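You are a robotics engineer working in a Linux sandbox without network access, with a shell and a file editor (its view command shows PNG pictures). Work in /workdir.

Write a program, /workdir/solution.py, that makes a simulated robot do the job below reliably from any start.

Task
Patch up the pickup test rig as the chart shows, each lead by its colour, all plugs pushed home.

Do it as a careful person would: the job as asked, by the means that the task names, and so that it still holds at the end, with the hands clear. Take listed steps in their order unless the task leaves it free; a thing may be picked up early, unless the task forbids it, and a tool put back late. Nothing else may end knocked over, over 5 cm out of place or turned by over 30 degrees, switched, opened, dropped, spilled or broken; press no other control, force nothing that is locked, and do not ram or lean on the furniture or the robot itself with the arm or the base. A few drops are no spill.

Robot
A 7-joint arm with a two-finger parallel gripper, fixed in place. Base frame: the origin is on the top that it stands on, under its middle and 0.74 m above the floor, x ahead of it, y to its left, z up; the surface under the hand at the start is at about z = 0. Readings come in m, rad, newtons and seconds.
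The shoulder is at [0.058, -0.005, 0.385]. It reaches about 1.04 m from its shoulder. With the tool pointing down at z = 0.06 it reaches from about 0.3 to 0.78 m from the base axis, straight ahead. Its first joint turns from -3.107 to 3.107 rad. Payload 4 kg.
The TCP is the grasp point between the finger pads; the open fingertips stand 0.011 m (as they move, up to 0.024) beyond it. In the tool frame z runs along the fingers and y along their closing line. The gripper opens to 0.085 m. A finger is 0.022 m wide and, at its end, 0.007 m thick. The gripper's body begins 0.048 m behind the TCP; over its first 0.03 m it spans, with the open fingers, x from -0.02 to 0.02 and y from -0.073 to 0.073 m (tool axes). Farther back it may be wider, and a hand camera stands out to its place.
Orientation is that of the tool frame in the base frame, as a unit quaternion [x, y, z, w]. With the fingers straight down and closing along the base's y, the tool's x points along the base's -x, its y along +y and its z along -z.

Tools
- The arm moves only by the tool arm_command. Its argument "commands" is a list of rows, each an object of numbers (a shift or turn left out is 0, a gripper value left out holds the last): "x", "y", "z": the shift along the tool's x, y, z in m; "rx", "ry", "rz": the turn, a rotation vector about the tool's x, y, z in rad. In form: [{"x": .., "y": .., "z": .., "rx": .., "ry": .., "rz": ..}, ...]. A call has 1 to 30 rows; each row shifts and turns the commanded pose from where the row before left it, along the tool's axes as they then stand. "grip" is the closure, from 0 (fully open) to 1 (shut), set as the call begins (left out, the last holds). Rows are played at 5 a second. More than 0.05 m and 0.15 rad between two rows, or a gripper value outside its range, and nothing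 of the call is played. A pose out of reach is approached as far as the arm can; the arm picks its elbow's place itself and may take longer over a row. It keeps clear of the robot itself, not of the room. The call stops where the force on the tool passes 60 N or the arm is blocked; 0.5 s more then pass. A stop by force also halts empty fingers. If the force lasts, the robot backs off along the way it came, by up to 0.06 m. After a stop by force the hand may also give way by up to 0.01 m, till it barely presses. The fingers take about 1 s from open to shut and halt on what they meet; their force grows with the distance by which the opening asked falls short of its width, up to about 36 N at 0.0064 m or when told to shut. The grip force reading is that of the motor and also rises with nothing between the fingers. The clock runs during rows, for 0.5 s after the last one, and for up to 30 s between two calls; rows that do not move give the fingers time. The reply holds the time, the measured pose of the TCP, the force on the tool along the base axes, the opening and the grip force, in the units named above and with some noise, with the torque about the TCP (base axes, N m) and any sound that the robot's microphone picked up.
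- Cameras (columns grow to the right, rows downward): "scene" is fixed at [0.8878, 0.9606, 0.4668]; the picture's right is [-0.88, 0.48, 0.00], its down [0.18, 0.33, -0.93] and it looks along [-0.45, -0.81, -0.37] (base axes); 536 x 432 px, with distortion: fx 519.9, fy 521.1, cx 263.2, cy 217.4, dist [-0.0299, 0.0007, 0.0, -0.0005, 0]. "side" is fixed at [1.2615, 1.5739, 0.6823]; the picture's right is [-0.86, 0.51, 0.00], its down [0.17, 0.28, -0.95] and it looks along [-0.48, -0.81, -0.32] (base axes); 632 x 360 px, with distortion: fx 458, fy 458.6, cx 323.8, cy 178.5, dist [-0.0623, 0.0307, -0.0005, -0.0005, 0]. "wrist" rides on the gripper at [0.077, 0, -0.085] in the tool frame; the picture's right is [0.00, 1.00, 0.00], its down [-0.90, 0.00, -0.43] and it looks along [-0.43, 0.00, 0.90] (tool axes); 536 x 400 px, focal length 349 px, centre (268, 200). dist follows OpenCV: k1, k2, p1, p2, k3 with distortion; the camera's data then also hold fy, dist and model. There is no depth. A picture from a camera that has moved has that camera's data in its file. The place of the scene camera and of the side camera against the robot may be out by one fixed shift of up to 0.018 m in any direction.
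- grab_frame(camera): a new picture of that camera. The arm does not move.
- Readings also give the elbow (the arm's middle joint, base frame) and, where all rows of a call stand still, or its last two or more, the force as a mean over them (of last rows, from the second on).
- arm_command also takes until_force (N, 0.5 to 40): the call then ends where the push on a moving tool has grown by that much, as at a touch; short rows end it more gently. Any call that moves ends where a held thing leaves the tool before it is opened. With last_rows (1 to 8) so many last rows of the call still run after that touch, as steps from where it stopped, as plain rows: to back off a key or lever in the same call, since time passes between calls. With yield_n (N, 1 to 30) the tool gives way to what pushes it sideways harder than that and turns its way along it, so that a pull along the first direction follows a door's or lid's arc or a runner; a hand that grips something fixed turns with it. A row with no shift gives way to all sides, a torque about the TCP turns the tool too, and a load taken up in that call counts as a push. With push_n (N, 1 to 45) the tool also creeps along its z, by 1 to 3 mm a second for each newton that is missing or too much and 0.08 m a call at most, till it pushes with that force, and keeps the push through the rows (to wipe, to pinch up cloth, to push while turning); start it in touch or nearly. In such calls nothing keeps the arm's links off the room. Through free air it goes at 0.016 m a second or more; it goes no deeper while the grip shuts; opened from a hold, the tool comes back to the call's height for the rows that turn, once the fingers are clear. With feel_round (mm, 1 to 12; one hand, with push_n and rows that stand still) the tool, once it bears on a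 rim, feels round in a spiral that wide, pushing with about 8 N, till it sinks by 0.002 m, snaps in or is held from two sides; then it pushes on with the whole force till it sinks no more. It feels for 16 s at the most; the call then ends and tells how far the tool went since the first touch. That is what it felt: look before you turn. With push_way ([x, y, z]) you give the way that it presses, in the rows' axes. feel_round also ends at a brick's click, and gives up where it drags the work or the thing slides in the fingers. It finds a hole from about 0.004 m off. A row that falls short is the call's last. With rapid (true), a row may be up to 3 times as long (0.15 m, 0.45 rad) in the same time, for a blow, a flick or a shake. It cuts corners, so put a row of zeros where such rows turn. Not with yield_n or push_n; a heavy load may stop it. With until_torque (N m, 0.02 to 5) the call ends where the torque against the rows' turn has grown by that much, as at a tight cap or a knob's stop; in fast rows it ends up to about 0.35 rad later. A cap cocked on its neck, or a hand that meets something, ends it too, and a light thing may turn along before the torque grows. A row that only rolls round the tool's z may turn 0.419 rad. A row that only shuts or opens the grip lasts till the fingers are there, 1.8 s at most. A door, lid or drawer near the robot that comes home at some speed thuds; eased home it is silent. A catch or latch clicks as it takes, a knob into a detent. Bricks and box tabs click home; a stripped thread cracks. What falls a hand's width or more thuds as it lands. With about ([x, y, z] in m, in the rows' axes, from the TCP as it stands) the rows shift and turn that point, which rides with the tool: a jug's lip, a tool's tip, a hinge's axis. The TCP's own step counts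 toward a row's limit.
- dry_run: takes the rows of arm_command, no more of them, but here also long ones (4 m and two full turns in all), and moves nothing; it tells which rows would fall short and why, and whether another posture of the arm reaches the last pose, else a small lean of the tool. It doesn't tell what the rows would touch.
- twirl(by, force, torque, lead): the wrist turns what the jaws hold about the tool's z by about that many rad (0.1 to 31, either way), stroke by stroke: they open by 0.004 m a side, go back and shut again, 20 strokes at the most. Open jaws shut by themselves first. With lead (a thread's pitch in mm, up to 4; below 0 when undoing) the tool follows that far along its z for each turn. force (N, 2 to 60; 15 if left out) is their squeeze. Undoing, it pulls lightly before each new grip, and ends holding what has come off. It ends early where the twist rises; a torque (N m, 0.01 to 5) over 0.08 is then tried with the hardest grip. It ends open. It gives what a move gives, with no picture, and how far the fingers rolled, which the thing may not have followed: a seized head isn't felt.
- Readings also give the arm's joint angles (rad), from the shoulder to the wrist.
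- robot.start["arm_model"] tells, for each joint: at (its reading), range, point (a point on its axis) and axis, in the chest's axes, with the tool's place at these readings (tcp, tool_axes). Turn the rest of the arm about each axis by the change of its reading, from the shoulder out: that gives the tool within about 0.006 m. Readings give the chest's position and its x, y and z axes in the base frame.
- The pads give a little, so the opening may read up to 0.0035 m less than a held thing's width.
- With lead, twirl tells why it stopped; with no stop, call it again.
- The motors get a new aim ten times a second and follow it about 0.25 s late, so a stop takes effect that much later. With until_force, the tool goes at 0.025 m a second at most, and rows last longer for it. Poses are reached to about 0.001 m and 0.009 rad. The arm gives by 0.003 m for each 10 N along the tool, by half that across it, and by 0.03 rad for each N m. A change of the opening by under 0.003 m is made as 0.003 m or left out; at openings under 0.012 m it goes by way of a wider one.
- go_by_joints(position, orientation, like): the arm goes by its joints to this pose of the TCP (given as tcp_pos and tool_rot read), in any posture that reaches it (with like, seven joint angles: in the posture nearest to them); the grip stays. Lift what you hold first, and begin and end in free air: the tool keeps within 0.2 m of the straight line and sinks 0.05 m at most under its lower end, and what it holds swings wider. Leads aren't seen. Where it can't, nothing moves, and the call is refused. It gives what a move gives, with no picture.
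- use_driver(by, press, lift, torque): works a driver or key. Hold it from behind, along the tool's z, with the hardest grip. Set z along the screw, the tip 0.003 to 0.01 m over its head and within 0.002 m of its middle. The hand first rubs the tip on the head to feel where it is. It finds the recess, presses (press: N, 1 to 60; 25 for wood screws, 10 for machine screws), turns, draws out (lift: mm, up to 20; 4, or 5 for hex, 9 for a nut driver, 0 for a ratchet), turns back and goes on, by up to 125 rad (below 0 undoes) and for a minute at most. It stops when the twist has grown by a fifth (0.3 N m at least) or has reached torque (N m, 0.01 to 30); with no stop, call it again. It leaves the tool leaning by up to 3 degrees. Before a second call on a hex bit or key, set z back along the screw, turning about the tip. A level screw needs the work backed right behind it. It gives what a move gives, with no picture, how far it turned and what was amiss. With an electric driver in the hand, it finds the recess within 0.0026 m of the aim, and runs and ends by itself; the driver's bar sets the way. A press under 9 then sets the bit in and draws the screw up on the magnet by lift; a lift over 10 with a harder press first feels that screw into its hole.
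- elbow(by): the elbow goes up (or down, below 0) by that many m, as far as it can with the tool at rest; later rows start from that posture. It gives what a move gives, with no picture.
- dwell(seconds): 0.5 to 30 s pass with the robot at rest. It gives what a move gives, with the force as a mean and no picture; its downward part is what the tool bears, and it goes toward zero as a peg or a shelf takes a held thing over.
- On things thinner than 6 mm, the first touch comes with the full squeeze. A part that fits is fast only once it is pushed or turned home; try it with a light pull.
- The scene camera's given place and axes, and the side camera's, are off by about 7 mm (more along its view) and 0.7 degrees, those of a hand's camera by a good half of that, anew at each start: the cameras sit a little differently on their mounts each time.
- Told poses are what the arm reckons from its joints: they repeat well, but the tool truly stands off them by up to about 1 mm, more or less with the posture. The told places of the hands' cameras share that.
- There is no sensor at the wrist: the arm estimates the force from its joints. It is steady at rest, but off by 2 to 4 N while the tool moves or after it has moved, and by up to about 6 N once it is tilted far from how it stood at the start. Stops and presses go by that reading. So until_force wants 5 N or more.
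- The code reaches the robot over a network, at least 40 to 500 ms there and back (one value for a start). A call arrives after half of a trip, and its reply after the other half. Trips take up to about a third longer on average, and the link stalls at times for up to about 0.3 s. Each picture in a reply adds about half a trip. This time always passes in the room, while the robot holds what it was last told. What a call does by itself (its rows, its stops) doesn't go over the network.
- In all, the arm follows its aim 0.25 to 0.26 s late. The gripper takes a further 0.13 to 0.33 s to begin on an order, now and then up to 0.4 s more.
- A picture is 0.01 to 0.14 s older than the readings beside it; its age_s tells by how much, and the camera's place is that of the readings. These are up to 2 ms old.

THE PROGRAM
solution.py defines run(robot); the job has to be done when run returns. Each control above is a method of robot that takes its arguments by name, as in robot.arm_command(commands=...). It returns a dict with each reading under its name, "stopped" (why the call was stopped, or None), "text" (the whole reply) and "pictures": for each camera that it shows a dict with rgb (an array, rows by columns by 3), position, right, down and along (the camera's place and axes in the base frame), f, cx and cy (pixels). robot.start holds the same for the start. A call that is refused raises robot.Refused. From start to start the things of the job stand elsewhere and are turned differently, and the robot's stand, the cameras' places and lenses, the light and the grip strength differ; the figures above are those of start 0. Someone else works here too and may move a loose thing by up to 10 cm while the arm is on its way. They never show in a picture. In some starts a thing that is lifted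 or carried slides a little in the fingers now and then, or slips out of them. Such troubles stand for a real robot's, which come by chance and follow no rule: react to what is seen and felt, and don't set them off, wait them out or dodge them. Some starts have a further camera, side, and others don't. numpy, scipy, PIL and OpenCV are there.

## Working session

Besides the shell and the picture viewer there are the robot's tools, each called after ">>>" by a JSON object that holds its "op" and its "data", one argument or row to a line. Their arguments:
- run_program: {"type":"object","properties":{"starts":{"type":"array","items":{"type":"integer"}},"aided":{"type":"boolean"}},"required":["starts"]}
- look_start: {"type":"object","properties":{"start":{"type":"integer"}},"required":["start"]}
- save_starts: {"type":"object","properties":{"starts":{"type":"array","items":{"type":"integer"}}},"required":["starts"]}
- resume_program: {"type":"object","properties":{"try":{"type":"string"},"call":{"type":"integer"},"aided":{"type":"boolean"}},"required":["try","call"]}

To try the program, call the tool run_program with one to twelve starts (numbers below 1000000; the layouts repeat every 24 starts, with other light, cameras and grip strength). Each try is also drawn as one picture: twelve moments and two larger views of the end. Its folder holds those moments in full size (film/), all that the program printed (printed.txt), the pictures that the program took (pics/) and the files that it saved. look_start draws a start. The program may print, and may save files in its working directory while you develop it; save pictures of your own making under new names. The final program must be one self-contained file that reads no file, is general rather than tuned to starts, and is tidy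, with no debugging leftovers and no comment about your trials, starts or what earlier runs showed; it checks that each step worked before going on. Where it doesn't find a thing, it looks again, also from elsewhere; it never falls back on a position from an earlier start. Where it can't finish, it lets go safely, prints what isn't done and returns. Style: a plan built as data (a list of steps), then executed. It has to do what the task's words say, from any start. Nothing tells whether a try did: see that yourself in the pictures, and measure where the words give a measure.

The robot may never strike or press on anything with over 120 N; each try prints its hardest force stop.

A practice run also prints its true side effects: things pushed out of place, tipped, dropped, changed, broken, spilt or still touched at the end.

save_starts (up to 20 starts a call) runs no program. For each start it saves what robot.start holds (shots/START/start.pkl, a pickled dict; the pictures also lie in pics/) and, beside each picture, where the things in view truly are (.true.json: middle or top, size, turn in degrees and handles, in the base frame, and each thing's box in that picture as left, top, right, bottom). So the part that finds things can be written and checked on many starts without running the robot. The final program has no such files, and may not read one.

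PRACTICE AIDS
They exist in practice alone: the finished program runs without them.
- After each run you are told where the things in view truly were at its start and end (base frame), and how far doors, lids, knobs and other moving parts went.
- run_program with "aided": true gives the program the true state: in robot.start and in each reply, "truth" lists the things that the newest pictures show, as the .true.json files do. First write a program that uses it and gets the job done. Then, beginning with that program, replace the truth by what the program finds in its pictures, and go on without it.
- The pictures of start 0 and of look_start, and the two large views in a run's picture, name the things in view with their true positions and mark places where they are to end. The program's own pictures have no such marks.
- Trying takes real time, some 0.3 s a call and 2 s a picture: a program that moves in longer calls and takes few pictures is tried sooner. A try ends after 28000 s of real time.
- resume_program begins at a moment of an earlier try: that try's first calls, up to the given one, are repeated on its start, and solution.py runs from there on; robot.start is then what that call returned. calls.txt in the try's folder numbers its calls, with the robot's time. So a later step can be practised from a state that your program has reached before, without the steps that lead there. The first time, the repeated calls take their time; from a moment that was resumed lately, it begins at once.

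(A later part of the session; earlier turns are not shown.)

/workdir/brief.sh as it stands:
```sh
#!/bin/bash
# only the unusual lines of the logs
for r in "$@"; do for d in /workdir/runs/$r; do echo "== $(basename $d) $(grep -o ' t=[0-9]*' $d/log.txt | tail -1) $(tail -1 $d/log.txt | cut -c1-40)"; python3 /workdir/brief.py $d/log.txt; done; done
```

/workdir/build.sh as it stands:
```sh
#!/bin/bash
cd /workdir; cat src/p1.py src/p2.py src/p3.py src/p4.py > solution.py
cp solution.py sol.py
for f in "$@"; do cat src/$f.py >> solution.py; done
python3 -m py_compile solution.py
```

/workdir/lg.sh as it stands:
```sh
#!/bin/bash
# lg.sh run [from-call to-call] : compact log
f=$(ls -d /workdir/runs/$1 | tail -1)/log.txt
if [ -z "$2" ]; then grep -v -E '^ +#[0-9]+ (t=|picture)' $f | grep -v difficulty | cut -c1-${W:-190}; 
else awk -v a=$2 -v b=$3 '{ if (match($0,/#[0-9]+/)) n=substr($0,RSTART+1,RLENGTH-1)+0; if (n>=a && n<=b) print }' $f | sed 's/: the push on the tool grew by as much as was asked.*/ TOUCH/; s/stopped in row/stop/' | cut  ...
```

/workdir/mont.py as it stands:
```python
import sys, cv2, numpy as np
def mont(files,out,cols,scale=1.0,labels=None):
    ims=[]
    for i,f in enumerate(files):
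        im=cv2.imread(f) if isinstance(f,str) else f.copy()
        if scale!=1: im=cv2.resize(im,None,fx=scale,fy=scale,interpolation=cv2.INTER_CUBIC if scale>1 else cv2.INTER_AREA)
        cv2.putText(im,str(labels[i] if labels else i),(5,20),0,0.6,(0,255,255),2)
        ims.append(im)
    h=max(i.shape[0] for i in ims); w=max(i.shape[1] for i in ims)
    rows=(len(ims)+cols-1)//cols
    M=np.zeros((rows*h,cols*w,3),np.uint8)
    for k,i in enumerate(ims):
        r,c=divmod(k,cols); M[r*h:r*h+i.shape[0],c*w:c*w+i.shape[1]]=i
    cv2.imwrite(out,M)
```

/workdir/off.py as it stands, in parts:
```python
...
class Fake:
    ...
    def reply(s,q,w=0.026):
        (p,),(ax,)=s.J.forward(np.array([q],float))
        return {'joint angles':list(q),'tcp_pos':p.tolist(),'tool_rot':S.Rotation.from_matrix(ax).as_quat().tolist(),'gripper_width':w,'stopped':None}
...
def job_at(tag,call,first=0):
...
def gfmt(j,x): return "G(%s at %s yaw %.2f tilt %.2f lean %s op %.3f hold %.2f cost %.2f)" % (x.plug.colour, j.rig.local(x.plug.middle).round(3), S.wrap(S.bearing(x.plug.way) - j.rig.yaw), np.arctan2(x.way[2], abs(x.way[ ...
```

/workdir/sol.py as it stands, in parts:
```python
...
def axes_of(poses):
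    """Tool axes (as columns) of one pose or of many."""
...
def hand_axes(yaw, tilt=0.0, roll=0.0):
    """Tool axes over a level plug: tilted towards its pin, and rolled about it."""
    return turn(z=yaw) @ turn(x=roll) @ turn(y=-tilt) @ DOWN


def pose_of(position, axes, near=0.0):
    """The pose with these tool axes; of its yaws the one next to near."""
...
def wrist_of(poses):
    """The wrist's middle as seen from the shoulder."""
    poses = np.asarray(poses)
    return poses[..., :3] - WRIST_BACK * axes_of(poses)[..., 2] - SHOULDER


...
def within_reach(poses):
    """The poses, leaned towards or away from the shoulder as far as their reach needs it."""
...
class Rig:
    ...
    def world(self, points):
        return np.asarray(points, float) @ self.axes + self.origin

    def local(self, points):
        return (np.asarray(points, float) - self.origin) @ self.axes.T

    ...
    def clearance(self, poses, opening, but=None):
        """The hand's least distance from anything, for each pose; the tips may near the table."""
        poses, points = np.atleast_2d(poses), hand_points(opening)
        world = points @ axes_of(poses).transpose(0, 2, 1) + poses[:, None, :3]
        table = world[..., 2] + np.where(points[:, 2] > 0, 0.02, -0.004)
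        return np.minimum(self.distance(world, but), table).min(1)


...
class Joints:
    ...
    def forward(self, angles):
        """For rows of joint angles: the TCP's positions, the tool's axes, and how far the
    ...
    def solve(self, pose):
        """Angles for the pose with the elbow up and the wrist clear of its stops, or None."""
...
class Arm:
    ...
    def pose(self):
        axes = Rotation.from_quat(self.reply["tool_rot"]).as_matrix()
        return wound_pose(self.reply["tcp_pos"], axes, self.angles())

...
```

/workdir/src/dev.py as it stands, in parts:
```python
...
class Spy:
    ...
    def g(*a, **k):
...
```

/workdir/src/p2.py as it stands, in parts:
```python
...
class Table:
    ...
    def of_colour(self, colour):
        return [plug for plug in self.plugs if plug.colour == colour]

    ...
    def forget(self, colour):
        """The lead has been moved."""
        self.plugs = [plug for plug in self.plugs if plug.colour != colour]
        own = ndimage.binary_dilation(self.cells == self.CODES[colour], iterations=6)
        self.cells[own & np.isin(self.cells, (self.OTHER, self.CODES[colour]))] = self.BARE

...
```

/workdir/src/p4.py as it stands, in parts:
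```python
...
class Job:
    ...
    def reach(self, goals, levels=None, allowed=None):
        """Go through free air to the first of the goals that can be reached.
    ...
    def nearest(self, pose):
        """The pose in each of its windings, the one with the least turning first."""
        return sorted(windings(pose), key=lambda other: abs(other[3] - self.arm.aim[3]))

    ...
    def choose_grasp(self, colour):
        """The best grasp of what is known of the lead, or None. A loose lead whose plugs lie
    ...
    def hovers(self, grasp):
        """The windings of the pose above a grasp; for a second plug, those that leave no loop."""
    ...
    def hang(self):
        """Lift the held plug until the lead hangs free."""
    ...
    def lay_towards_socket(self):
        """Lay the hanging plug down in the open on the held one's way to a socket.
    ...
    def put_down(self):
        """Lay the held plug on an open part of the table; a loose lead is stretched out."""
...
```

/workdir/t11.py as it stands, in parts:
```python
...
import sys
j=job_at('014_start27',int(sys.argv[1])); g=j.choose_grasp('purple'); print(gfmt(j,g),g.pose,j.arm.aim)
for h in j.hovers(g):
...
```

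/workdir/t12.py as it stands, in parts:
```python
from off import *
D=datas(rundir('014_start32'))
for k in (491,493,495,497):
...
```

```bash
cd /workdir && python3 - <<'E'
import re
s=open('off.py').read()
s=s.replace("(p,),(ax,)=s.J.forward","(p,),(ax,),_=s.J.forward")
open('off.py','w').write(s)
E
cat > t20.py <<'E'
from off import *
import time
def setq(j,pose,w):
    q=j.arm.joints.solve(pose); j.robot.last=j.arm.reply=j.robot.reply(q,w); j.arm.aim=j.arm.pose(); j.arm.opening=0.0
def hold(j,g):
    h=j.hovers(g)[0]; setq(j,h,2*g.plug.radius); g.pose[3]=h[3]; j.held=g; j.table.forget(g.plug.colour)
    j.check_hold=lambda *a:None
t=time.time()
j=job_at('014_start27',255); g=j.choose_grasp('purple'); print(gfmt(j,g)); print(j.reach(j.hovers(g)),len(j.robot.calls),time.time()-t)
for tag,call,c in (('014_start31',307,'red'),('014_start25',271,'yellow'),('014_start30',127,'blue')):
    j=job_at(tag,call); g=j.choose_grasp(c); print(gfmt(j,g))
    j.failures=[p.middle for p in j.table.of_colour(c)]; g=j.choose_grasp(c); print(gfmt(j,g),[j.rig.local(p.middle).round(3) for p in j.table.of_colour(c)])
    hold(j,g); t=time.time()
    j.touch_down=lambda p:print('  down at',j.rig.local(p[:3]).round(3),'way',(j.rig.axes@(S.axes_of(p)@g.way)).round(2)); j.let_go=lambda:None; j.view=lambda:None; j.table.update=lambda p:None
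    j.put_down(); print('  ',len(j.robot.calls),time.time()-t)
for tag,call,c in (('014_start25',25,'green'),('014_start25',492,'blue'),('014_start32',354,'purple')):
    j=job_at(tag,call); g=j.choose_grasp(c); print(gfmt(j,g)); hold(j,g); t=time.time(); j.hang(); r=j.lay_towards_socket()
    print('  ',r[0],j.rig.axes@j.layings[0][1],len(j.robot.calls),j.arm.joints.forward(np.array(j.robot.calls))[2].round(3),time.time()-t)
E
python3 t20.py
```

```text
G(purple at [ 0.322 -0.085  0.006] yaw 1.65 tilt 0.35 lean [ 0.27 -0.23] op 0.026 hold 0.39 cost 2.41)
0 10 15.877143621444702
G(red at [0.184 0.183 0.006] yaw 1.60 tilt 0.00 lean [ 0. -0.] op 0.026 hold 0.70 cost 1.32)
G(red at [0.25  0.18  0.003] yaw 1.68 tilt 0.00 lean [ 0. -0.] op 0.026 hold 0.60 cost 1.60) INDIRECT CORD [array([0.184, 0.183, 0.006])]
  down at [0.24  0.32  0.024] way [-0.82  0.57 -0.  ]
   7 0.44629645347595215
G(yellow at [-0.199  0.149  0.006] yaw -1.64 tilt 0.00 lean [ 0. -0.] op 0.026 hold 0.84 cost -0.03)
G(yellow at [-0.239  0.14   0.003] yaw -1.79 tilt -0.00 lean [ 0. -0.] op 0.026 hold 0.59 cost 1.73) INDIRECT CORD [array([-0.15 ,  0.134,  0.006]), array([-0.199,  0.149,  0.006])]
  down at [-0.22   0.28   0.024] way [-0.94 -0.35  0.  ]
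   7 0.406402587890625
G(blue at [0.272 0.083 0.003] yaw 1.09 tilt -0.17 lean [-0.15  0.08] op 0.026 hold 0.25 cost 2.18) INDIRECT CORD
G(blue at [0.272 0.083 0.003] yaw 1.09 tilt -0.17 lean [-0.15  0.08] op 0.026 hold 0.25 cost 2.18) INDIRECT CORD [array([0.232, 0.064, 0.006]), array([0.217, 0.071, 0.006])]
  down at [-0.2    0.38   0.026] way [-0.87  0.49  0.  ]
   7 0.3702056407928467
G(green at [-0.177  0.071  0.006] yaw -1.08 tilt 0.09 lean [-0.08 -0.04] op 0.026 hold 0.73 cost 0.13)
   6 [0. 1. 0.] 7 [0.235 0.177 0.178 0.178 0.18  0.197 0.252] 0.24021220207214355
G(blue at [0.207 0.126 0.006] yaw 1.53 tilt -0.09 lean [-0.09  0.  ] op 0.026 hold 0.67 cost 0.84)
   5 [0.0998 0.995  0.    ] 7 [0.193 0.178 0.178 0.179 0.18  0.237 0.305] 0.3535943031311035
G(purple at [ 0.309 -0.052  0.006] yaw 2.02 tilt 0.00 lean [ 0. -0.] op 0.026 hold 0.84 cost 0.21)
   7 [-0.0998  0.995   0.    ] 9 [0.203 0.197 0.177 0.177 0.178 0.178 0.18  0.213 0.281] 0.40964722633361816
```

```bash
cd /workdir && ./build.sh dev
```

```text
(no output)
```

>>> {"op": "run_program", "data": {
  "starts": [37,38,39,40,41,43,44,45]
}}

```text
start 37: the program ran to its end; ended at 76 s after 34 calls; force stops 0; side effects: none; picture: runs/016_start37/film.png
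truly, at the start (base frame, m): white patch lead middle [0.21, 0.244, 0.003]; white plug middle [0.139, 0.179, 0.006], turned 154.0 degrees; white plug middle [0.171, 0.156, 0.006], turned -48.0 degrees; red patch lead middle [0.177, -0.364, 0.003]; red plug middle [0.134, -0.277, 0.006], turned -61.0 degrees; red plug middle [0.173, -0.268, 0.006], turned -147.0 degrees; yellow patch lead middle [0.262, 0.272, 0.004]; yellow plug middle [0.242, 0.173, 0.006], turned 176.0 degrees; yellow plug middle [0.287, 0.18, 0.005], turned -179.0 degrees; blue patch lead middle [0.25, -0.335, 0.003]; blue plug middle [0.225, -0.241, 0.006], turned -159.0 degrees; blue plug middle [0.265, -0.239, 0.006], turned -7.0 degrees; green patch lead middle [0.426, 0.369, 0.003]; green plug middle [0.393, 0.278, 0.006], turned -165.0 degrees; green plug middle [0.433, 0.273, 0.006], turned -135.0 degrees; purple patch lead middle [0.415, -0.421, 0.003]
truly, at the end (base frame, m): white patch lead middle [0.21, 0.244, 0.003]; white plug middle [0.139, 0.179, 0.006], turned 154.0 degrees; white plug middle [0.171, 0.156, 0.006], turned -48.0 degrees; red patch lead middle [0.177, -0.364, 0.003]; red plug middle [0.134, -0.277, 0.006], turned -61.0 degrees; red plug middle [0.173, -0.268, 0.006], turned -147.0 degrees; yellow patch lead middle [0.262, 0.272, 0.004]; yellow plug middle [0.242, 0.173, 0.006], turned 176.0 degrees; yellow plug middle [0.287, 0.18, 0.005], turned -179.0 degrees; blue patch lead middle [0.25, -0.335, 0.003]; blue plug middle [0.225, -0.241, 0.006], turned -159.0 degrees; blue plug middle [0.265, -0.239, 0.006], turned -7.0 degrees; green patch lead middle [0.426, 0.369, 0.003]; green plug middle [0.393, 0.278, 0.006], turned -165.0 degrees; green plug middle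 [0.433, 0.273, 0.006], turned -135.0 degrees; purple patch lead middle [0.415, -0.421, 0.003]
read_chart - no clear way leads there
read_chart - no clear way leads there
read_chart - no clear way leads there
read_chart - no clear way leads there
Not done: no lead is plugged in.

start 38: the program ran to its end; ended at 71 s after 34 calls; force stops 0; side effects: none; picture: runs/016_start38/film.png
truly, at the start (base frame, m): white patch lead middle [0.154, 0.207, 0.003]; white plug middle [0.153, 0.11, 0.006], turned -145.0 degrees; white plug middle [0.192, 0.118, 0.006], turned -115.0 degrees; red patch lead middle [0.201, -0.325, 0.004]; red plug middle [0.162, -0.236, 0.005], turned 11.0 degrees; red plug middle [0.201, -0.228, 0.005], turned 10.0 degrees; yellow patch lead middle [0.256, 0.28, 0.003]; yellow plug middle [0.211, 0.194, 0.006], turned -54.0 degrees; yellow plug middle [0.248, 0.183, 0.006], turned -174.0 degrees; blue patch lead middle [0.241, -0.363, 0.003]; blue plug middle [0.243, -0.266, 0.006], turned 83.0 degrees; blue plug middle [0.282, -0.275, 0.006], turned -20.0 degrees; green patch lead middle [0.279, 0.345, 0.004]; green plug middle [0.256, 0.25, 0.005], turned 174.0 degrees; green plug middle [0.295, 0.252, 0.005], turned 179.0 degrees; purple patch lead middle [0.365, -0.419, 0.003]
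truly, at the end (base frame, m): white patch lead middle [0.154, 0.207, 0.003]; white plug middle [0.153, 0.11, 0.006], turned -145.0 degrees; white plug middle [0.192, 0.118, 0.006], turned -115.0 degrees; red patch lead middle [0.201, -0.325, 0.004]; red plug middle [0.162, -0.236, 0.005], turned 11.0 degrees; red plug middle [0.201, -0.228, 0.005], turned 10.0 degrees; yellow patch lead middle [0.256, 0.28, 0.003]; yellow plug middle [0.211, 0.194, 0.006], turned -54.0 degrees; yellow plug middle [0.248, 0.183, 0.006], turned -174.0 degrees; blue patch lead middle [0.241, -0.363, 0.003]; blue plug middle [0.243, -0.266, 0.006], turned 83.0 degrees; blue plug middle [0.282, -0.275, 0.006], turned -20.0 degrees; green patch lead middle [0.279, 0.345, 0.004]; green plug middle [0.256, 0.25, 0.005], turned 174.0 degrees; green plug middle [0.295, 0.252, 0.005], turned 179.0 degrees; purple patch lead middle [0.365, -0.419, 0.003]
read_chart - no clear way leads there
read_chart - no clear way leads there
read_chart - no clear way leads there
read_chart - no clear way leads there
Not done: no lead is plugged in.

start 39: the program ran to its end; ended at 774 s after 356 calls; force stops 0; side effects: none; picture: runs/016_start39/film.png
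truly, at the start (base frame, m): white patch lead middle [0.822, 0.291, 0.003]; white plug middle [0.725, 0.284, 0.006], turned 131.0 degrees; white plug middle [0.736, 0.245, 0.006], turned -85.0 degrees; red patch lead middle [0.228, 0.183, 0.003]; red plug middle [0.306, 0.24, 0.006], turned 174.0 degrees; red plug middle [0.322, 0.204, 0.006], turned 146.0 degrees; yellow patch lead middle [0.691, 0.211, 0.002]; yellow plug middle [0.592, 0.202, 0.006], turned 124.0 degrees; yellow plug middle [0.611, 0.167, 0.006], turned 165.0 degrees; blue patch lead middle [0.158, 0.351, 0.003]; blue plug middle [0.254, 0.342, 0.006], turned 91.0 degrees; blue plug middle [0.243, 0.304, 0.006], turned -118.0 degrees; green patch lead middle [0.835, 0.099, 0.003]; green plug middle [0.738, 0.095, 0.006], turned 128.0 degrees; green plug middle [0.748, 0.056, 0.006], turned 158.0 degrees; purple patch lead middle [0.135, 0.156, 0.003]
truly, at the end (base frame, m): white patch lead middle [0.6, 0.205, 0.021]; white plug middle [0.561, 0.115, 0.042], turned 2.0 degrees; white plug middle [0.633, 0.115, 0.042], turned 178.0 degrees; red patch lead middle [0.543, 0.203, 0.024]; red plug middle [0.489, 0.115, 0.042], turned -7.0 degrees; red plug middle [0.597, 0.115, 0.042], turned -167.0 degrees; yellow patch lead middle [0.446, 0.182, 0.019]; yellow plug middle [0.525, 0.115, 0.042], turned -2.0 degrees; yellow plug middle [0.345, 0.115, 0.042], turned -167.0 degrees; blue patch lead middle [0.371, 0.191, 0.02]; blue plug middle [0.309, 0.115, 0.042], turned 5.0 degrees; blue plug middle [0.453, 0.115, 0.042], turned 175.0 degrees; green patch lead middle [0.337, 0.197, 0.025]; green plug middle [0.417, 0.115, 0.042], turned -159.0 degrees; green plug middle [0.273, 0.115, 0.042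], turned -173.0 degrees; purple patch lead middle [0.311, 0.2, 0.022]
All leads are plugged in.

start 40: the program ran to its end; ended at 776 s after 355 calls; force stops 0; side effects: none; picture: runs/016_start40/film.png
truly, at the start (base frame, m): white patch lead middle [0.472, 0.485, 0.003]; white plug middle [0.403, 0.416, 0.006], turned 170.0 degrees; white plug middle [0.437, 0.394, 0.006], turned -160.0 degrees; red patch lead middle [0.18, 0.137, 0.003]; red plug middle [0.202, 0.231, 0.006], turned -100.0 degrees; red plug middle [0.238, 0.214, 0.006], turned 174.0 degrees; yellow patch lead middle [0.651, 0.407, 0.003]; yellow plug middle [0.557, 0.383, 0.006], turned 167.0 degrees; yellow plug middle [0.574, 0.347, 0.006], turned 146.0 degrees; blue patch lead middle [0.289, -0.069, 0.002]; blue plug middle [0.286, 0.027, 0.006], turned 179.0 degrees; blue plug middle [0.326, 0.022, 0.006], turned -12.0 degrees; green patch lead middle [0.752, 0.41, 0.003]; green plug middle [0.695, 0.332, 0.006], turned 179.0 degrees; green plug middle [0.731, 0.315, 0.006], turned -151.0 degrees; purple patch lead middle [0.221, -0.169, 0.003]
truly, at the end (base frame, m): white patch lead middle [0.562, 0.286, 0.021]; white plug middle [0.598, 0.195, 0.042], turned 45.0 degrees; white plug middle [0.649, 0.246, 0.042], turned -127.0 degrees; red patch lead middle [0.524, 0.245, 0.02]; red plug middle [0.624, 0.22, 0.042], turned 114.0 degrees; red plug middle [0.547, 0.144, 0.042], turned -143.0 degrees; yellow patch lead middle [0.454, 0.162, 0.019]; yellow plug middle [0.445, 0.042, 0.042], turned 40.0 degrees; yellow plug middle [0.573, 0.17, 0.042], turned 37.0 degrees; blue patch lead middle [0.436, 0.124, 0.023]; blue plug middle [0.42,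 0.017, 0.042], turned 52.0 degrees; blue plug middle [0.522, 0.119, 0.042], turned -145.0 degrees; green patch lead middle [0.387, 0.087, 0.021]; green plug middle [0.496, 0.093, 0.042], turned -119.0 degrees; green plug middle [0.394, -0.009, 0.042], turned -133.0 degrees; purple patch lead middle [0.361, 0.078, 0.02]
All leads are plugged in.

start 41: the program ran to its end; ended at 862 s after 385 calls; force stops 0; side effects: none; picture: runs/016_start41/film.png
truly, at the start (base frame, m): white patch lead middle [0.679, 0.462, 0.003]; white plug middle [0.583, 0.458, 0.006], turned 127.0 degrees; white plug middle [0.592, 0.419, 0.006], turned 151.0 degrees; red patch lead middle [0.185, 0.1, 0.003]; red plug middle [0.235, 0.182, 0.006], turned -119.0 degrees; red plug middle [0.264, 0.155, 0.006], turned 155.0 degrees; yellow patch lead middle [0.71, 0.403, 0.003]; yellow plug middle [0.621, 0.364, 0.006], turned 176.0 degrees; yellow plug middle [0.645, 0.332, 0.006], turned 159.0 degrees; blue patch lead middle [0.209, -0.066, 0.003]; blue plug middle [0.262, 0.015, 0.006], turned 153.0 degrees; blue plug middle [0.29, -0.013, 0.006], turned -56.0 degrees; green patch lead middle [0.81, 0.385, 0.003]; green plug middle [0.73, 0.33, 0.006], turned 160.0 degrees; green plug middle [0.759, 0.303, 0.006], turned -170.0 degrees; purple patch lead middle [0.237, -0.161, 0.003]
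truly, at the end (base frame, m): white patch lead middle [0.562, 0.286, 0.02]; white plug middle [0.598, 0.195, 0.042], turned 41.0 degrees; white plug middle [0.649, 0.246, 0.042], turned -86.0 degrees; red patch lead middle [0.519, 0.23, 0.026]; red plug middle [0.547, 0.144, 0.042], turned 51.0 degrees; red plug middle [0.624, 0.221, 0.042], turned -141.0 degrees; yellow patch lead middle [0.454, 0.162, 0.019]; yellow plug middle [0.445, 0.042, 0.042], turned 40.0 degrees; yellow plug middle [0.573, 0.17, 0.042], turned -126.0 degrees; blue patch lead middle [0.413, 0.112, 0.023]; blue plug middle [0.42, 0.017, 0.042], turned 48.0 degrees; blue plug middle [0.522, 0.119, 0.042], turned -147.0 degrees; green patch lead middle [0.384, 0.093, 0.023]; green plug middle [0.496, 0.093, 0.042], turned -120.0 degrees; green plug middle [0.394, -0.009, 0.042], turned -133.0 degrees; purple patch lead middle [0.362, 0.073, 0.022]
All leads are plugged in.

start 43: the program ran to its end; ended at 1279 s after 543 calls; force stops 0; side effects: none; picture: runs/016_start43/film.png
truly, at the start (base frame, m): white patch lead middle [0.253, 0.259, 0.009]; white plug middle [0.267, 0.166, 0.005], turned -164.0 degrees; white plug middle [0.306, 0.176, 0.006], turned -164.0 degrees; red patch lead middle [0.332, -0.203, 0.002]; red plug middle [0.278, -0.127, 0.006], turned -12.0 degrees; red plug middle [0.312, -0.106, 0.006], turned -143.0 degrees; yellow patch lead middle [0.302, 0.344, 0.003]; yellow plug middle [0.231, 0.277, 0.006], turned 156.0 degrees; yellow plug middle [0.264, 0.255, 0.006], turned 168.0 degrees; blue patch lead middle [0.185, -0.224, 0.003]; blue plug middle [0.175, -0.127, 0.006], turned -168.0 degrees; blue plug middle [0.215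, -0.132, 0.006], turned -17.0 degrees; green patch lead middle [0.446, 0.447, 0.003]; green plug middle [0.412, 0.357, 0.006], turned -166.0 degrees; green plug middle [0.451, 0.35, 0.006], turned -136.0 degrees; purple patch lead middle [0.473, -0.334, 0.003]
truly, at the end (base frame, m): white patch lead middle [0.245, 0.192, 0.022]; white plug middle [0.335, 0.161, 0.042], turned 35.0 degrees; white plug middle [0.335, 0.233, 0.042], turned -90.0 degrees; red patch lead middle [0.247, 0.152, 0.024]; red plug middle [0.335, 0.197, 0.042], turned -92.0 degrees; red plug middle [0.335, 0.089, 0.042], turned 66.0 degrees; yellow patch lead middle [0.265, 0.032, 0.027]; yellow plug middle [0.335, 0.125, 0.042], turned -89.0 degrees; yellow plug middle [0.335, -0.055, 0.042], turned 89.0 degrees; blue patch lead middle [0.249, -0.015, 0.021]; blue plug middle [0.335, 0.053, 0.042], turned 116.0 degrees; blue plug middle [0.335, -0.091, 0.042], turned -91.0 degrees; green patch lead middle [0.25, -0.054, 0.024]; green plug middle [0.335, -0.127, 0.042], turned 86.0 degrees; green plug middle [0.335, 0.017, 0.042], turned 27.0 degrees; purple patch lead middle [0.253, -0.101, 0.024]
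plug_in red 1 - there is no place to lay the lead
All leads are plugged in.

start 44: the program ran to its end; ended at 810 s after 355 calls; force stops 0; side effects: none; picture: runs/016_start44/film.png
truly, at the start (base frame, m): white patch lead middle [0.615, 0.327, 0.003]; white plug middle [0.524, 0.295, 0.006], turned 146.0 degrees; white plug middle [0.544, 0.261, 0.006], turned 162.0 degrees; red patch lead middle [0.336, -0.105, 0.003]; red plug middle [0.358, -0.011, 0.006], turned -130.0 degrees; red plug middle [0.394, -0.028, 0.006], turned 174.0 degrees; yellow patch lead middle [0.633, 0.256, 0.003]; yellow plug middle [0.571, 0.181, 0.006], turned -160.0 degrees; yellow plug middle [0.607, 0.163, 0.006], turned -169.0 degrees; blue patch lead middle [0.224, -0.163, 0.003]; blue plug middle [0.259, -0.072, 0.006], turned 168.0 degrees; blue plug middle [0.293, -0.094, 0.006], turned -46.0 degrees; green patch lead middle [0.773, 0.308, 0.003]; green plug middle [0.705, 0.239, 0.006], turned 171.0 degrees; green plug middle [0.739, 0.217, 0.006], turned -159.0 degrees; purple patch lead middle [0.219, -0.263, 0.003]
truly, at the end (base frame, m): white patch lead middle [0.567, 0.196, 0.018]; white plug middle [0.649, 0.175, 0.042], turned -128.0 degrees; white plug middle [0.598, 0.124, 0.042], turned -128.0 degrees; red patch lead middle [0.524, 0.175, 0.02]; red plug middle [0.624, 0.15, 0.042], turned -140.0 degrees; red plug middle [0.547, 0.073, 0.042], turned -135.0 degrees; yellow patch lead middle [0.462, 0.082, 0.016]; yellow plug middle [0.573, 0.099, 0.042], turned -133.0 degrees; yellow plug middle [0.445, -0.028, 0.042], turned -132.0 degrees; blue patch lead middle [0.44, 0.043, 0.021]; blue plug middle [0.42, -0.054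, 0.042], turned 45.0 degrees; blue plug middle [0.522, 0.048, 0.042], turned -139.0 degrees; green patch lead middle [0.386, 0.032, 0.021]; green plug middle [0.394, -0.079, 0.042], turned 47.0 degrees; green plug middle [0.496, 0.023, 0.042], turned -129.0 degrees; purple patch lead middle [0.361, -0.012, 0.019]
All leads are plugged in.

start 45: the program ran to its end; ended at 810 s after 378 calls; force stops 0; side effects: none; picture: runs/016_start45/film.png
truly, at the start (base frame, m): white patch lead middle [0.54, 0.429, 0.003]; white plug middle [0.447, 0.403, 0.006], turned 140.0 degrees; white plug middle [0.465, 0.367, 0.006], turned 171.0 degrees; red patch lead middle [0.164, 0.125, 0.003]; red plug middle [0.21, 0.21, 0.006], turned -115.0 degrees; red plug middle [0.24, 0.184, 0.006], turned 158.0 degrees; yellow patch lead middle [0.636, 0.373, 0.003]; yellow plug middle [0.556, 0.317, 0.006], turned -172.0 degrees; yellow plug middle [0.585, 0.29, 0.006], turned 166.0 degrees; blue patch lead middle [0.199, -0.005, 0.003]; blue plug middle [0.283, 0.043, 0.006], turned 126.0 degrees; blue plug middle [0.295, 0.005, 0.006], turned -83.0 degrees; green patch lead middle [0.824, 0.363, 0.003]; green plug middle [0.778, 0.278, 0.006], turned -174.0 degrees; green plug middle [0.816, 0.267, 0.006], turned -143.0 degrees; purple patch lead middle [0.277, -0.236, 0.003]
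truly, at the end (base frame, m): white patch lead middle [0.564, 0.269, 0.019]; white plug middle [0.649, 0.246, 0.042], turned 23.0 degrees; white plug middle [0.598, 0.195, 0.042], turned -129.0 degrees; red patch lead middle [0.519, 0.225, 0.026]; red plug middle [0.547, 0.144, 0.042], turned 47.0 degrees; red plug middle [0.624, 0.221, 0.042], turned -140.0 degrees; yellow patch lead middle [0.454, 0.162, 0.019]; yellow plug middle [0.445, 0.042, 0.042], turned 40.0 degrees; yellow plug middle [0.573, 0.17, 0.042], turned -129.0 degrees; blue patch lead middle [0.409, 0.11, 0.019]; blue plug middle [0.42, 0.017, 0.042], turned 48.0 degrees; blue plug middle [0.522, 0.119, 0.042], turned 54.0 degrees; green patch lead middle [0.405, 0.079, 0.024]; green plug middle [0.496, 0.093, 0.042], turned -135.0 degrees; green plug middle [0.394, -0.008, 0.042], turned -114.0 degrees; purple patch lead middle [0.362, 0.078, 0.02]
All leads are plugged in.
```

```bash
cd /workdir; W=200 ./lg.sh 016_start37 0 40 | head -48; cat > t21.py <<'E'
from off import *
import sys
j=job_at('016_start37',18); rig=j.rig
for a, d, z, tilt in ((0, 0.0, 0.38, 0.78), (0, 0.04, 0.36, 0.9), (0.06, -0.02, 0.42, 0.7),(-0.06, 0.02, 0.38, 0.8)):
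    pose=S.within_reach(S.pose_of(rig.world([a,d,z]),S.hand_axes(rig.yaw,tilt)))
    for g in j.nearest(pose):
        q=j.arm.joints.solve(g); print(g,S.wrist_of(g),q,rig.clearance(g,0.086),None if q is None else j.arm.joints.forward(q[None])[2])
E
python3 t21.py
```

```text
> locate_rig ()
    #1 picture ['locate_rig']
 = find_rig ((_, _, _)) ([0.3525, -0.013, 0.004], 1.6590)
    #4 t=9 n=5 adz=[0.4854, 0.2445, 0.4106] F=[0.8, 0.9, -0.2] w=0.0853 q=[0.2, 0.5, -0.5, 1.3, 0.2, 1.4, 2.4]  
    #5 t=12 n=0 adz=[-0.1116, -0.0935, 0.3989] F=[-0.8, 0.2, -0.7] w=0.0853 q=[-0.5, 0.5, -1.1, 1.5, 0.3, 1.4, 2.5]  
    #6 t=15 n=0 adz=[-0.0002, -0.0203, 0.4093] F=[-0.3, 1.2, 0.9] w=0.0853 q=[-1.2, 0.5, -1.7, 1.8, 0.5, 1.4, 2.6]  
    #7 picture ['locate_rig']
 = find_rig ((_)) ([0.3455, -0.014, 0.0], 0.7928)
 > measure_rig ()
    #8 t=22 n=0 adz=[-0.0001, 0.0597, 0.2003] F=[0.3, 0.2, 1.4] w=0.0853 q=[-0.8, 0.4, -0.9, 2.5, 0.6, 0.5, 2.6]  
    #9 picture ['measure_rig', 'locate_rig']
  = fit_socket_row (_, _) (0.3445, -0.0150, -0.0050)
  = calibrate ['12:0-11'] [-0.   1.8 -4.5 -2.2 -2.5 -1.2] 0.34 [ 0.3472 -0.015 ] -0.0014
    #10 t=26 n=0 adz=[-0.0589, 0.0659, 0.1896] F=[0.3, 0.6, -0.5] w=0.0853 q=[-0.2, 0.3, -0.4, 2.4, 0.3, 0.5, 2.3]  
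    #11 t=28 n=0 adz=[-0.1197, 0.0599, 0.1895] F=[-0.7, 0.6, -0.7] w=0.0853 q=[0.4, 0.3, -0.0, 2.4, 0.0, 0.4, 2.1]  
    #12 t=30 n=0 adz=[-0.12, 0.0604, 0.1098] F=[-0.5, -0.4, 0.2] w=0.0853 q=[0.4, 0.6, -0.0, 2.5, 0.1, 0.1, 2.0]  
    #13 picture ['measure_rig', 'locate_rig']
  = calibrate ['12:0-11', '5:0-5'] [-0.2  0.1 -5.  -2.5 -2.5 -1.3] 0.32 [ 0.3456 -0.0152] -0.0013
    #14 t=33 n=0 adz=[-0.1206, 0.0585, 0.1899] F=[-0.4, 0.7, 0.1] w=0.0853 q=[0.4, 0.3, -0.0, 2.4, 0.0, 0.4, 2.1]  
    #15 t=46 n=0 adz=[0.1196, 0.0603, 0.1897] F=[-0.7, 0.1, 0.5] w=0.0853 q=[-0.5, 0.3, 0.0, 2.4, 0.0, 0.4, -2.0]  
    #16 t=48 n=0 adz=[0.1202, 0.0604, 0.11] F=[-0.9, 0.5, 1.6] w=0.0853 q=[-0.5, 0.6, 0.0, 2.5, -0.0, 0.1, -2.0]  
    #17 picture ['measure_rig', 'locate_rig']
  = calibrate ['12:0-11', '5:0-5', '5:6-11'] [ 0.1 -0.4 -5.3 -2.2 -2.7 -0.5] 0.30 [ 0.345  -0.0148] -0.0022
    #18 t=52 n=0 adz=[0.1206, 0.0594, 0.2604] F=[-1.4, 1.1, 0.1] w=0.0853 q=[-0.5, 0.1, 0.0, 2.3, -0.0, 0.7, -2.0]  
    #19 t=56 n=0 adz=[0.0005, 0.13, 0.4098] F=[0.5, -1.0, 0.0] w=0.0853 q=[-0.1, -0.4, 0.0, 2.1, 0.0, 1.4, -3.0]  
    #20 picture ['measure_rig', 'locate_rig']
  = calibrate ['12:0-11', '5:0-5', '5:6-11', '12:0-11'] [-0.4 -0.4 -5.3 -2.1 -1.5 -2. ] 0.31 [ 0.345 -0.015] -0.0008
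> read_chart ()
    #21 t=60 n=0 adz=[0.0006, 0.1302, 0.4399] F=[0.0, 0.6, -0.1] w=0.0853 q=[-0.1, -0.4, 0.0, 2.0, 0.0, 1.5, -3.0]  
    #22 t=63 n=0 adz=[0.0001, 0.0003, 0.4396] F=[0.2, 0.8, 0.6] w=0.0853 q=[-0.0, -0.4, 0.1, 2.2, -0.1, 0.8, -3.0]  
    #23 t=65 n=0 adz=[0.0006, 0.0, 0.3799] F=[0.8, 0.7, 3.1] w=0.0853 q=[0.0, -0.4, 0.2, 2.4, -0.1, 0.6, -2.9]  
    #24 picture ['read_chart']
 = read_chart (_, _) None
! read_chart no clear way leads there
> recover ()
 > let_go ()
    #25 t=67 n=1 adz=[0.0003, 0.0, 0.3801] F=[0.0, 0.6, 1.4] w=0.0853 q=[-0.0, -0.4, 0.1, 2.4, -0.2, 0.6, -2.9]  
> read_chart ()
    #26 t=68 n=0 adz=[0.0006, 0.0, 0.38] F=[-0.2, 0.2, 2.0] w=0.0853 q=[0.0, -0.4, 0.2, 2.4, -0.1, 0.6, -2.9]  
    #27 picture ['read_chart']
 = read_chart (_, _) None
! read_chart no clear way leads there
> recover ()
 > let_go ()
    #28 t=70 n=1 adz=[0.0003, 0.0, 0.3801] F=[0.5, 0.5, 2.3] w=0.0853 q=[-0.0, -0.4, 0.1, 2.4, -0.2, 0.6, -2.9]  
> read_chart ()
    #29 t=71 n=0 adz=[0.0006, 0.0, 0.38] F=[1.4, 0.5, 1.3] w=0.0853 q=[0.0, -0.4, 0.2, 2.4, -0.1, 0.6, -2.9]  
    #30 picture ['read_chart']
[ 0.3456 -0.0152  0.38   -6.2845  0.0539 -0.5413] [ 0.1262 -0.0311  0.2598] [ 0.0623 -0.3949  0.1887  2.3852 -0.0815  0.6153 -2.9572] [0.0583] [0.1728]
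[ 0.3456 -0.0152  0.38   -0.0013  0.0539 -0.5413] [ 0.1262 -0.0311  0.2598] [ 0.8449 -0.5497  0.5654  2.3943  0.5672  0.7404  2.5387] [0.0583] [0.2761]
[ 0.3056 -0.0152  0.36   -6.2845  0.8084 -0.7283] [ 0.0621 -0.2188  0.1187] [-1.3178  0.2501 -0.021   2.4879 -0.8783  1.3238 -1.1909] [0.0342] [0.2905]
[ 0.3655 -0.0753  0.42   -6.2845 -0.0009 -0.7   ] [ 0.1061 -0.075   0.2717] [ 0.0264 -0.4539  0.3611  2.3559 -0.1326  0.5527 -2.6994] [0.0629] [0.1765]
[ 0.3257  0.0448  0.38   -0.0013 -0.1865 -0.629 ] [0.0846 0.0985 0.2402] [ 0.6505 -0.3496 -0.1261  2.4311  0.7233  0.8487  1.9302] [0.0389] [0.1796]
```

```bash
cd /workdir && python3 takes.py bad '016_start*' | cut -c1-190; ./brief.sh '016_start39' '016_start4*' | cut -c1-170 | grep -v 'INDIRECT' | head -50
```

```text
40 285 pur (0.31,-0.01) y0.9 t0.00 h0.84 c-0.03 | pin | pin | pin | push | seat 0.0003
41 136 blu (0.24,0.08) y1.5 t-0.17 h0.60 c1.25 | pin | push | seat 0.0045 | push
41 200 gre (-0.32,0.01) y-1.5 t-0.17 h0.60 c1.36 | pin | push | seat 0.0052 | push
41 346 pur (0.05,0.31) y2.9 t0.00 h0.84 c-0.03 | pin | pin | pin | push | seat 0.0005
43 39 yel (-0.24,0.11) y-2.2 t0.00 h0.84 c0.01 | pin | push | seat 0.0032 | push | push
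43 107 yel (-0.31,0.09) y1.2 t0.00 h0.70 c0.39 | pin | push | seat -0.0003 | push
43 204 red (0.16,0.07) y2.1 t0.09 h0.39 c2.09 | !lay_towards_socket there is no place t | down
43 388 gre (0.26,0.31) y-2.8 t-0.26 h0.56 c1.85 IND | down
43 432 pur (0.34,-0.09) y1.9 t-0.00 h0.60 c2.08 IND CORD | down
43 490 pur (0.42,0.18) y-1.8 t-0.09 h0.67 c0.50 | pin | push | seat -0.0001 | push
45 293 gre (-0.31,-0.06) y-1.0 t-0.35 h0.23 c2.30 IND | down
== 016_start39  t=774 END real 1362
== 016_start40  t=776 END real 1415
== 016_start41  t=862 END real 1431
  #20 read_chart (): = read_chart (_, _) None
== 016_start43  t=1279 END real 2174
  #20 read_chart (): = read_chart (_, _) None
  #22 read_chart (): = read_chart (_, _) None
  #41 (yellow, 1): touch gap 0.0023
  #60 (yellow, 1): = seat_in (_, 3) 0.0032
  #62 (yellow, 1): = seat_in (_, 3) 0.0033
  #64 (yellow, 1): = seat_in (_, 3) 0.0035
  #64 (yellow, 1): > take_at_socket (3, 0.0033)
  #72 (yellow, 1): SHOULDER PUSH
  #80 (yellow, 1): = seat_in (_, 3) 0.0033
  #82 (yellow, 2): = seat_in (_, 3) 0.0035
  #84 (yellow, 2): = seat_in (_, 3) 0.0035
  #84 (yellow, 2): > take_at_socket (3, 0.0035)
  #92 (yellow, 2): SHOULDER PUSH
  #100 (yellow, 2): = seat_in (_, 3) 0.0032
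  #130 (yellow, 2): = seat_in (_, 3) 0.0035
  #132 (yellow, 2): = seat_in (_, 3) 0.0033
  #132 (yellow, 2): > take_at_socket (3, 0.0033)
  #140 (yellow, 2): SHOULDER PUSH
  #148 (yellow, 2): = seat_in (_, 3) 0.0032
== 016_start44  t=810 END real 1449
  #20 read_chart (): = read_chart (_, _) None
== 016_start45  t=810 END real 1370Traceback (most recent call last):
  File "/workdir/brief.py", line 24, in <module>
    if s.startswith('= close_in') and 'INDIRECT' not in s and float(re.search(r'cost ([\d.]+)',s).group(1))>1.3: say(s)
                                                                    ^^^^^^^^^^^^^^^^^^^^^^^^^^^^^^^^^^^
AttributeError: 'NoneType' object has no attribute 'group'
Traceback (most recent call last):
  File "/workdir/brief.py", line 24, in <module>
    if s.startswith('= close_in') and 'INDIRECT' not in s and float(re.search(r'cost ([\d.]+)',s).group(1))>1.3: say(s)
                                                                    ^^^^^^^^^^^^^^^^^^^^^^^^^^^^^^^^^^^
AttributeError: 'NoneType' object has no attribute 'group'
Traceback (most recent call last):
  File "/workdir/brief.py", line 24, in <module>
    if s.startswith('= close_in') and 'INDIRECT' not in s and float(re.search(r'cost ([\d.]+)',s).group(1))>1.3: say(s)
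                                                                    ^^^^^^^^^^^^^^^^^^^^^^^^^^^^^^^^^^^
AttributeError: 'NoneType' object has no attribute 'group'
Traceback (most recent call last):
  File "/workdir/brief.py", line 24, in <module>
    if s.startswith('= close_in') and 'INDIRECT' not in s and float(re.search(r'cost ([\d.]+)',s).group(1))>1.3: say(s)
                                                                    ^^^^^^^^^^^^^^^^^^^^^^^^^^^^^^^^^^^
AttributeError: 'NoneType' object has no attribute 'group'
Traceback (most recent call last):
  File "/workdir/brief.py", line 24, in <module>
    if s.startswith('= close_in') and 'INDIRECT' not in s and float(re.search(r'cost ([\d.]+)',s).group(1))>1.3: say(s)
                                                                    ^^^^^^^^^^^^^^^^^^^^^^^^^^^^^^^^^^^
AttributeError: 'NoneType' object has no attribute 'group'
Traceback (most recent call last):
  File "/workdir/brief.py", line 24, in <module>
    if s.startswith('= close_in') and 'INDIRECT' not in s and float(re.search(r'cost ([\d.]+)',s).group(1))>1.3: say(s)
                                                                    ^^^^^^^^^^^^^^^^^^^^^^^^^^^^^^^^^^^
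AttributeError: 'NoneType' object has no attribute 'group'
```

```bash
cd /workdir && sed -i 's/cost (\[\\d.\]+)/cost ([-\\d.]+)/' brief.py; W=175 ./lg.sh 016_start43 52 100 | sed 's/ q=\[[^]]*\]//; s/: the force on the tool changed.*/ TOUCH/' ; grep -n -A3 "seat_in (_, 3)" runs/016_start43/log.txt | grep "seat_in (_, 3)" | tail -8; grep -c snap runs/016_start43/log.txt
```

```text
    #52 t=147 n=6 adz=[-0.0919, 0.049, 0.0621] F=[0.5, 1.8, -0.8] w=0.0108  
    #53 picture ['insert', 'plug_in']
  = correct d=[-0.1  0.   0.4] tip=[-35.   -0.1  21.6] tilt 0.012 -> 0.024
    #54 t=148 n=2 adz=[-0.092, 0.0436, 0.0623] F=[-0.6, 0.0, -1.1] w=0.0108  
    #55 t=152 n=21 adz=[-0.0923, 0.0263, 0.0622] F=[-0.9, 1.3, -3.2] w=0.0108 stop 17 TOUCH
  = pin_at (3) [-0.0001, -0.009, -0.0008]
 > push_home (3)
    #56 t=156 n=19 adz=[-0.0916, 0.0235, 0.0627] F=[-2.3, 1.2, -0.6] w=0.0108 stop 13 TOUCH
  > let_go ()
    #57 t=157 n=1 adz=[-0.0916, 0.0235, 0.0627] F=[-2.0, 1.3, -0.7] w=0.0108  
    #58 t=158 n=1 adz=[-0.0916, 0.0234, 0.0627] F=[-0.7, 1.1, -0.6] w=0.0196  
    #59 t=160 n=6 adz=[-0.0982, 0.0225, 0.123] F=[0.0, 1.6, -0.9] w=0.0196  
    #60 picture ['push_home', 'plug_in']
  = seat_in (_, 3) 0.0032
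 > check_seats ((3))
    #61 t=162 n=0 adz=[-0.0897, 0.0199, 0.1601] F=[0.4, 1.2, 0.4] w=0.0196  
    #62 picture ['check_seats', 'plug_in']
  = seat_in (_, 3) 0.0033
    #63 t=163 n=0 adz=[-0.0899, 0.0099, 0.1299] F=[1.0, 0.7, -0.9] w=0.0196  
    #64 picture ['check_seats', 'plug_in']
  = seat_in (_, 3) 0.0035
  > take_at_socket (3, 0.0033)
    #65 t=165 n=1 adz=[-0.0901, 0.0102, 0.1298] F=[0.6, 0.9, -0.9] w=0.0228  
    #66 t=166 n=0 adz=[-0.0896, 0.0224, 0.1175] F=[1.1, 0.1, 0.4] w=0.0228  
    #67 t=168 n=5 adz=[-0.09, 0.0221, 0.0775] F=[0.4, -0.5, -0.8] w=0.0228  
    #68 t=170 n=7 adz=[-0.09, 0.0222, 0.0569] F=[-0.2, -0.1, -0.6] w=0.0228  
    #69 t=171 n=1 adz=[-0.0899, 0.0223, 0.0571] F=[-0.4, 0.3, -0.3] w=0.0108  
  = take_at_socket  G(yellow at [0.0345, 0.3724, 0.0085] yaw 0.00 tilt 0.00 lean [ 0. -0.] op 0.020 hold 0.89 cost 0.17 tip [-0.033   0.      0.0155])
  > push_home (3, G(yellow at [0.0345, 0.3724, 0.0085] yaw 0.00 tilt 0.00 lean [ 0. -0.] op 0.020 hold 0.89 cost 0.17 tip [-0.033   0.      0.0155]))
    #70 t=174 n=19 adz=[-0.0896, 0.0213, 0.0567] F=[-1.2, 0.2, -0.5] w=0.0108 stop 13 TOUCH
    #71 t=175 n=1 adz=[-0.0896, 0.0213, 0.0567] F=[-0.9, 0.3, -0.4] w=0.0108  
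    #72 picture ['push_home', 'check_seats']
   = correct d=[ 0.2 -0.1 -0.6] tip=[-32.8  -0.1  14.9] tilt 0.000 -> -0.019
    #73 t=177 n=1 adz=[-0.0896, 0.0213, 0.0567] F=[-0.2, -0.5, -0.5] w=0.0155  
    #74 t=178 n=3 adz=[-0.0888, 0.0415, 0.0566] F=[0.9, 0.8, -0.4] w=0.0155  
    #75 t=180 n=1 adz=[-0.0897, 0.041, 0.0566] F=[0.1, 1.1, -0.8] w=0.0076  
    #76 t=184 n=22 adz=[-0.0888, 0.0392, 0.0562] F=[-1.1, 1.3, 1.0] w=0.0076 stop 19 TOUCH
   > let_go ()
    #77 t=185 n=1 adz=[-0.0888, 0.0392, 0.0562] F=[-0.8, 2.2, 0.9] w=0.0076  
    #78 t=186 n=1 adz=[-0.0884, 0.0392, 0.0561] F=[0.1, 0.1, 0.0] w=0.0200  
    #79 t=188 n=6 adz=[-0.0889, 0.0345, 0.1154] F=[0.6, 0.8, -1.3] w=0.0200  
    #80 picture ['push_home', 'check_seats']
   = seat_in (_, 3) 0.0033
> plug_in (yellow, 2)
 > check_seats ((3))
    #81 t=190 n=0 adz=[-0.0901, 0.02, 0.1598] F=[-0.7, 0.6, -0.9] w=0.0200  
    #82 picture ['check_seats', 'plug_in']
  = seat_in (_, 3) 0.0035
    #83 t=191 n=0 adz=[-0.0896, 0.0104, 0.1293] F=[-0.4, 1.0, -0.8] w=0.0200  
    #84 picture ['check_seats', 'plug_in']
  = seat_in (_, 3) 0.0035
  > take_at_socket (3, 0.0035)
    #85 t=192 n=1 adz=[-0.0896, 0.0102, 0.1298] F=[-0.2, 1.4, -0.9] w=0.0200  
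    #86 t=194 n=0 adz=[-0.0897, 0.0221, 0.1167] F=[-0.1, 0.0, -0.5] w=0.0200  
    #87 t=195 n=5 adz=[-0.0899, 0.0226, 0.0774] F=[-1.5, 0.7, -1.8] w=0.0200  
    #88 t=197 n=7 adz=[-0.0901, 0.0228, 0.0572] F=[-0.4, 0.0, 0.2] w=0.0200  
    #89 t=199 n=1 adz=[-0.0901, 0.0227, 0.0574] F=[-0.3, 0.4, 0.6] w=0.0108  
  = take_at_socket  G(yellow at [0.0345, 0.3724, 0.0085] yaw 0.00 tilt 0.00 lean [ 0. -0.] op 0.020 hold 0.89 cost 0.17 tip [-0.033   0.      0.0155])
  > push_home (3, G(yellow at [0.0345, 0.3724, 0.0085] yaw 0.00 tilt 0.00 lean [ 0. -0.] op 0.020 hold 0.89 cost 0.17 tip [-0.033   0.      0.0155]))
    #90 t=202 n=19 adz=[-0.0897, 0.0215, 0.0569] F=[-1.3, 1.4, -0.7] w=0.0108 stop 13 TOUCH
    #91 t=203 n=1 adz=[-0.0897, 0.0215, 0.0569] F=[-1.3, 1.5, -0.7] w=0.0108  
    #92 picture ['push_home', 'check_seats']
   = correct d=[ 0.2 -0.2 -0.8] tip=[-32.8  -0.2  14.7] tilt 0.000 -> -0.023
    #93 t=204 n=1 adz=[-0.0897, 0.0215, 0.0569] F=[-0.3, 0.8, -0.9] w=0.0153  
    #94 t=206 n=3 adz=[-0.0896, 0.0419, 0.0568] F=[0.1, -0.8, 0.1] w=0.0153  
    #95 t=207 n=1 adz=[-0.0898, 0.0418, 0.0567] F=[0.2, -0.3, 0.2] w=0.0071  
    #96 t=212 n=22 adz=[-0.0886, 0.0394, 0.0562] F=[-1.2, 1.8, -0.1] w=0.0076 stop 18 TOUCH
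   > let_go ()
    #97 t=213 n=1 adz=[-0.0886, 0.0394, 0.0562] F=[-0.7, 1.8, 0.1] w=0.0076  
    #98 t=214 n=1 adz=[-0.0882, 0.0395, 0.0562] F=[0.1, -0.1, -0.5] w=0.0200  
    #99 t=216 n=6 adz=[-0.0894, 0.0345, 0.1161] F=[-0.5, 0.3, -1.3] w=0.0200  
    #100 picture ['push_home', 'check_seats']
   = seat_in (_, 3) 0.0032
 > close_in (yellow)
  > search (yellow)
126:  = seat_in (_, 3) 0.0035
148:   = seat_in (_, 3) 0.0032
195:  = seat_in (_, 3) 0.0035
198:  = seat_in (_, 3) 0.0033
220:   = seat_in (_, 3) 0.0032
785:  = seat_in (_, 3) 0.0033
791:  = seat_in (_, 3) 0.0030
806:   = seat_in (_, 3) 0.0000
12
```

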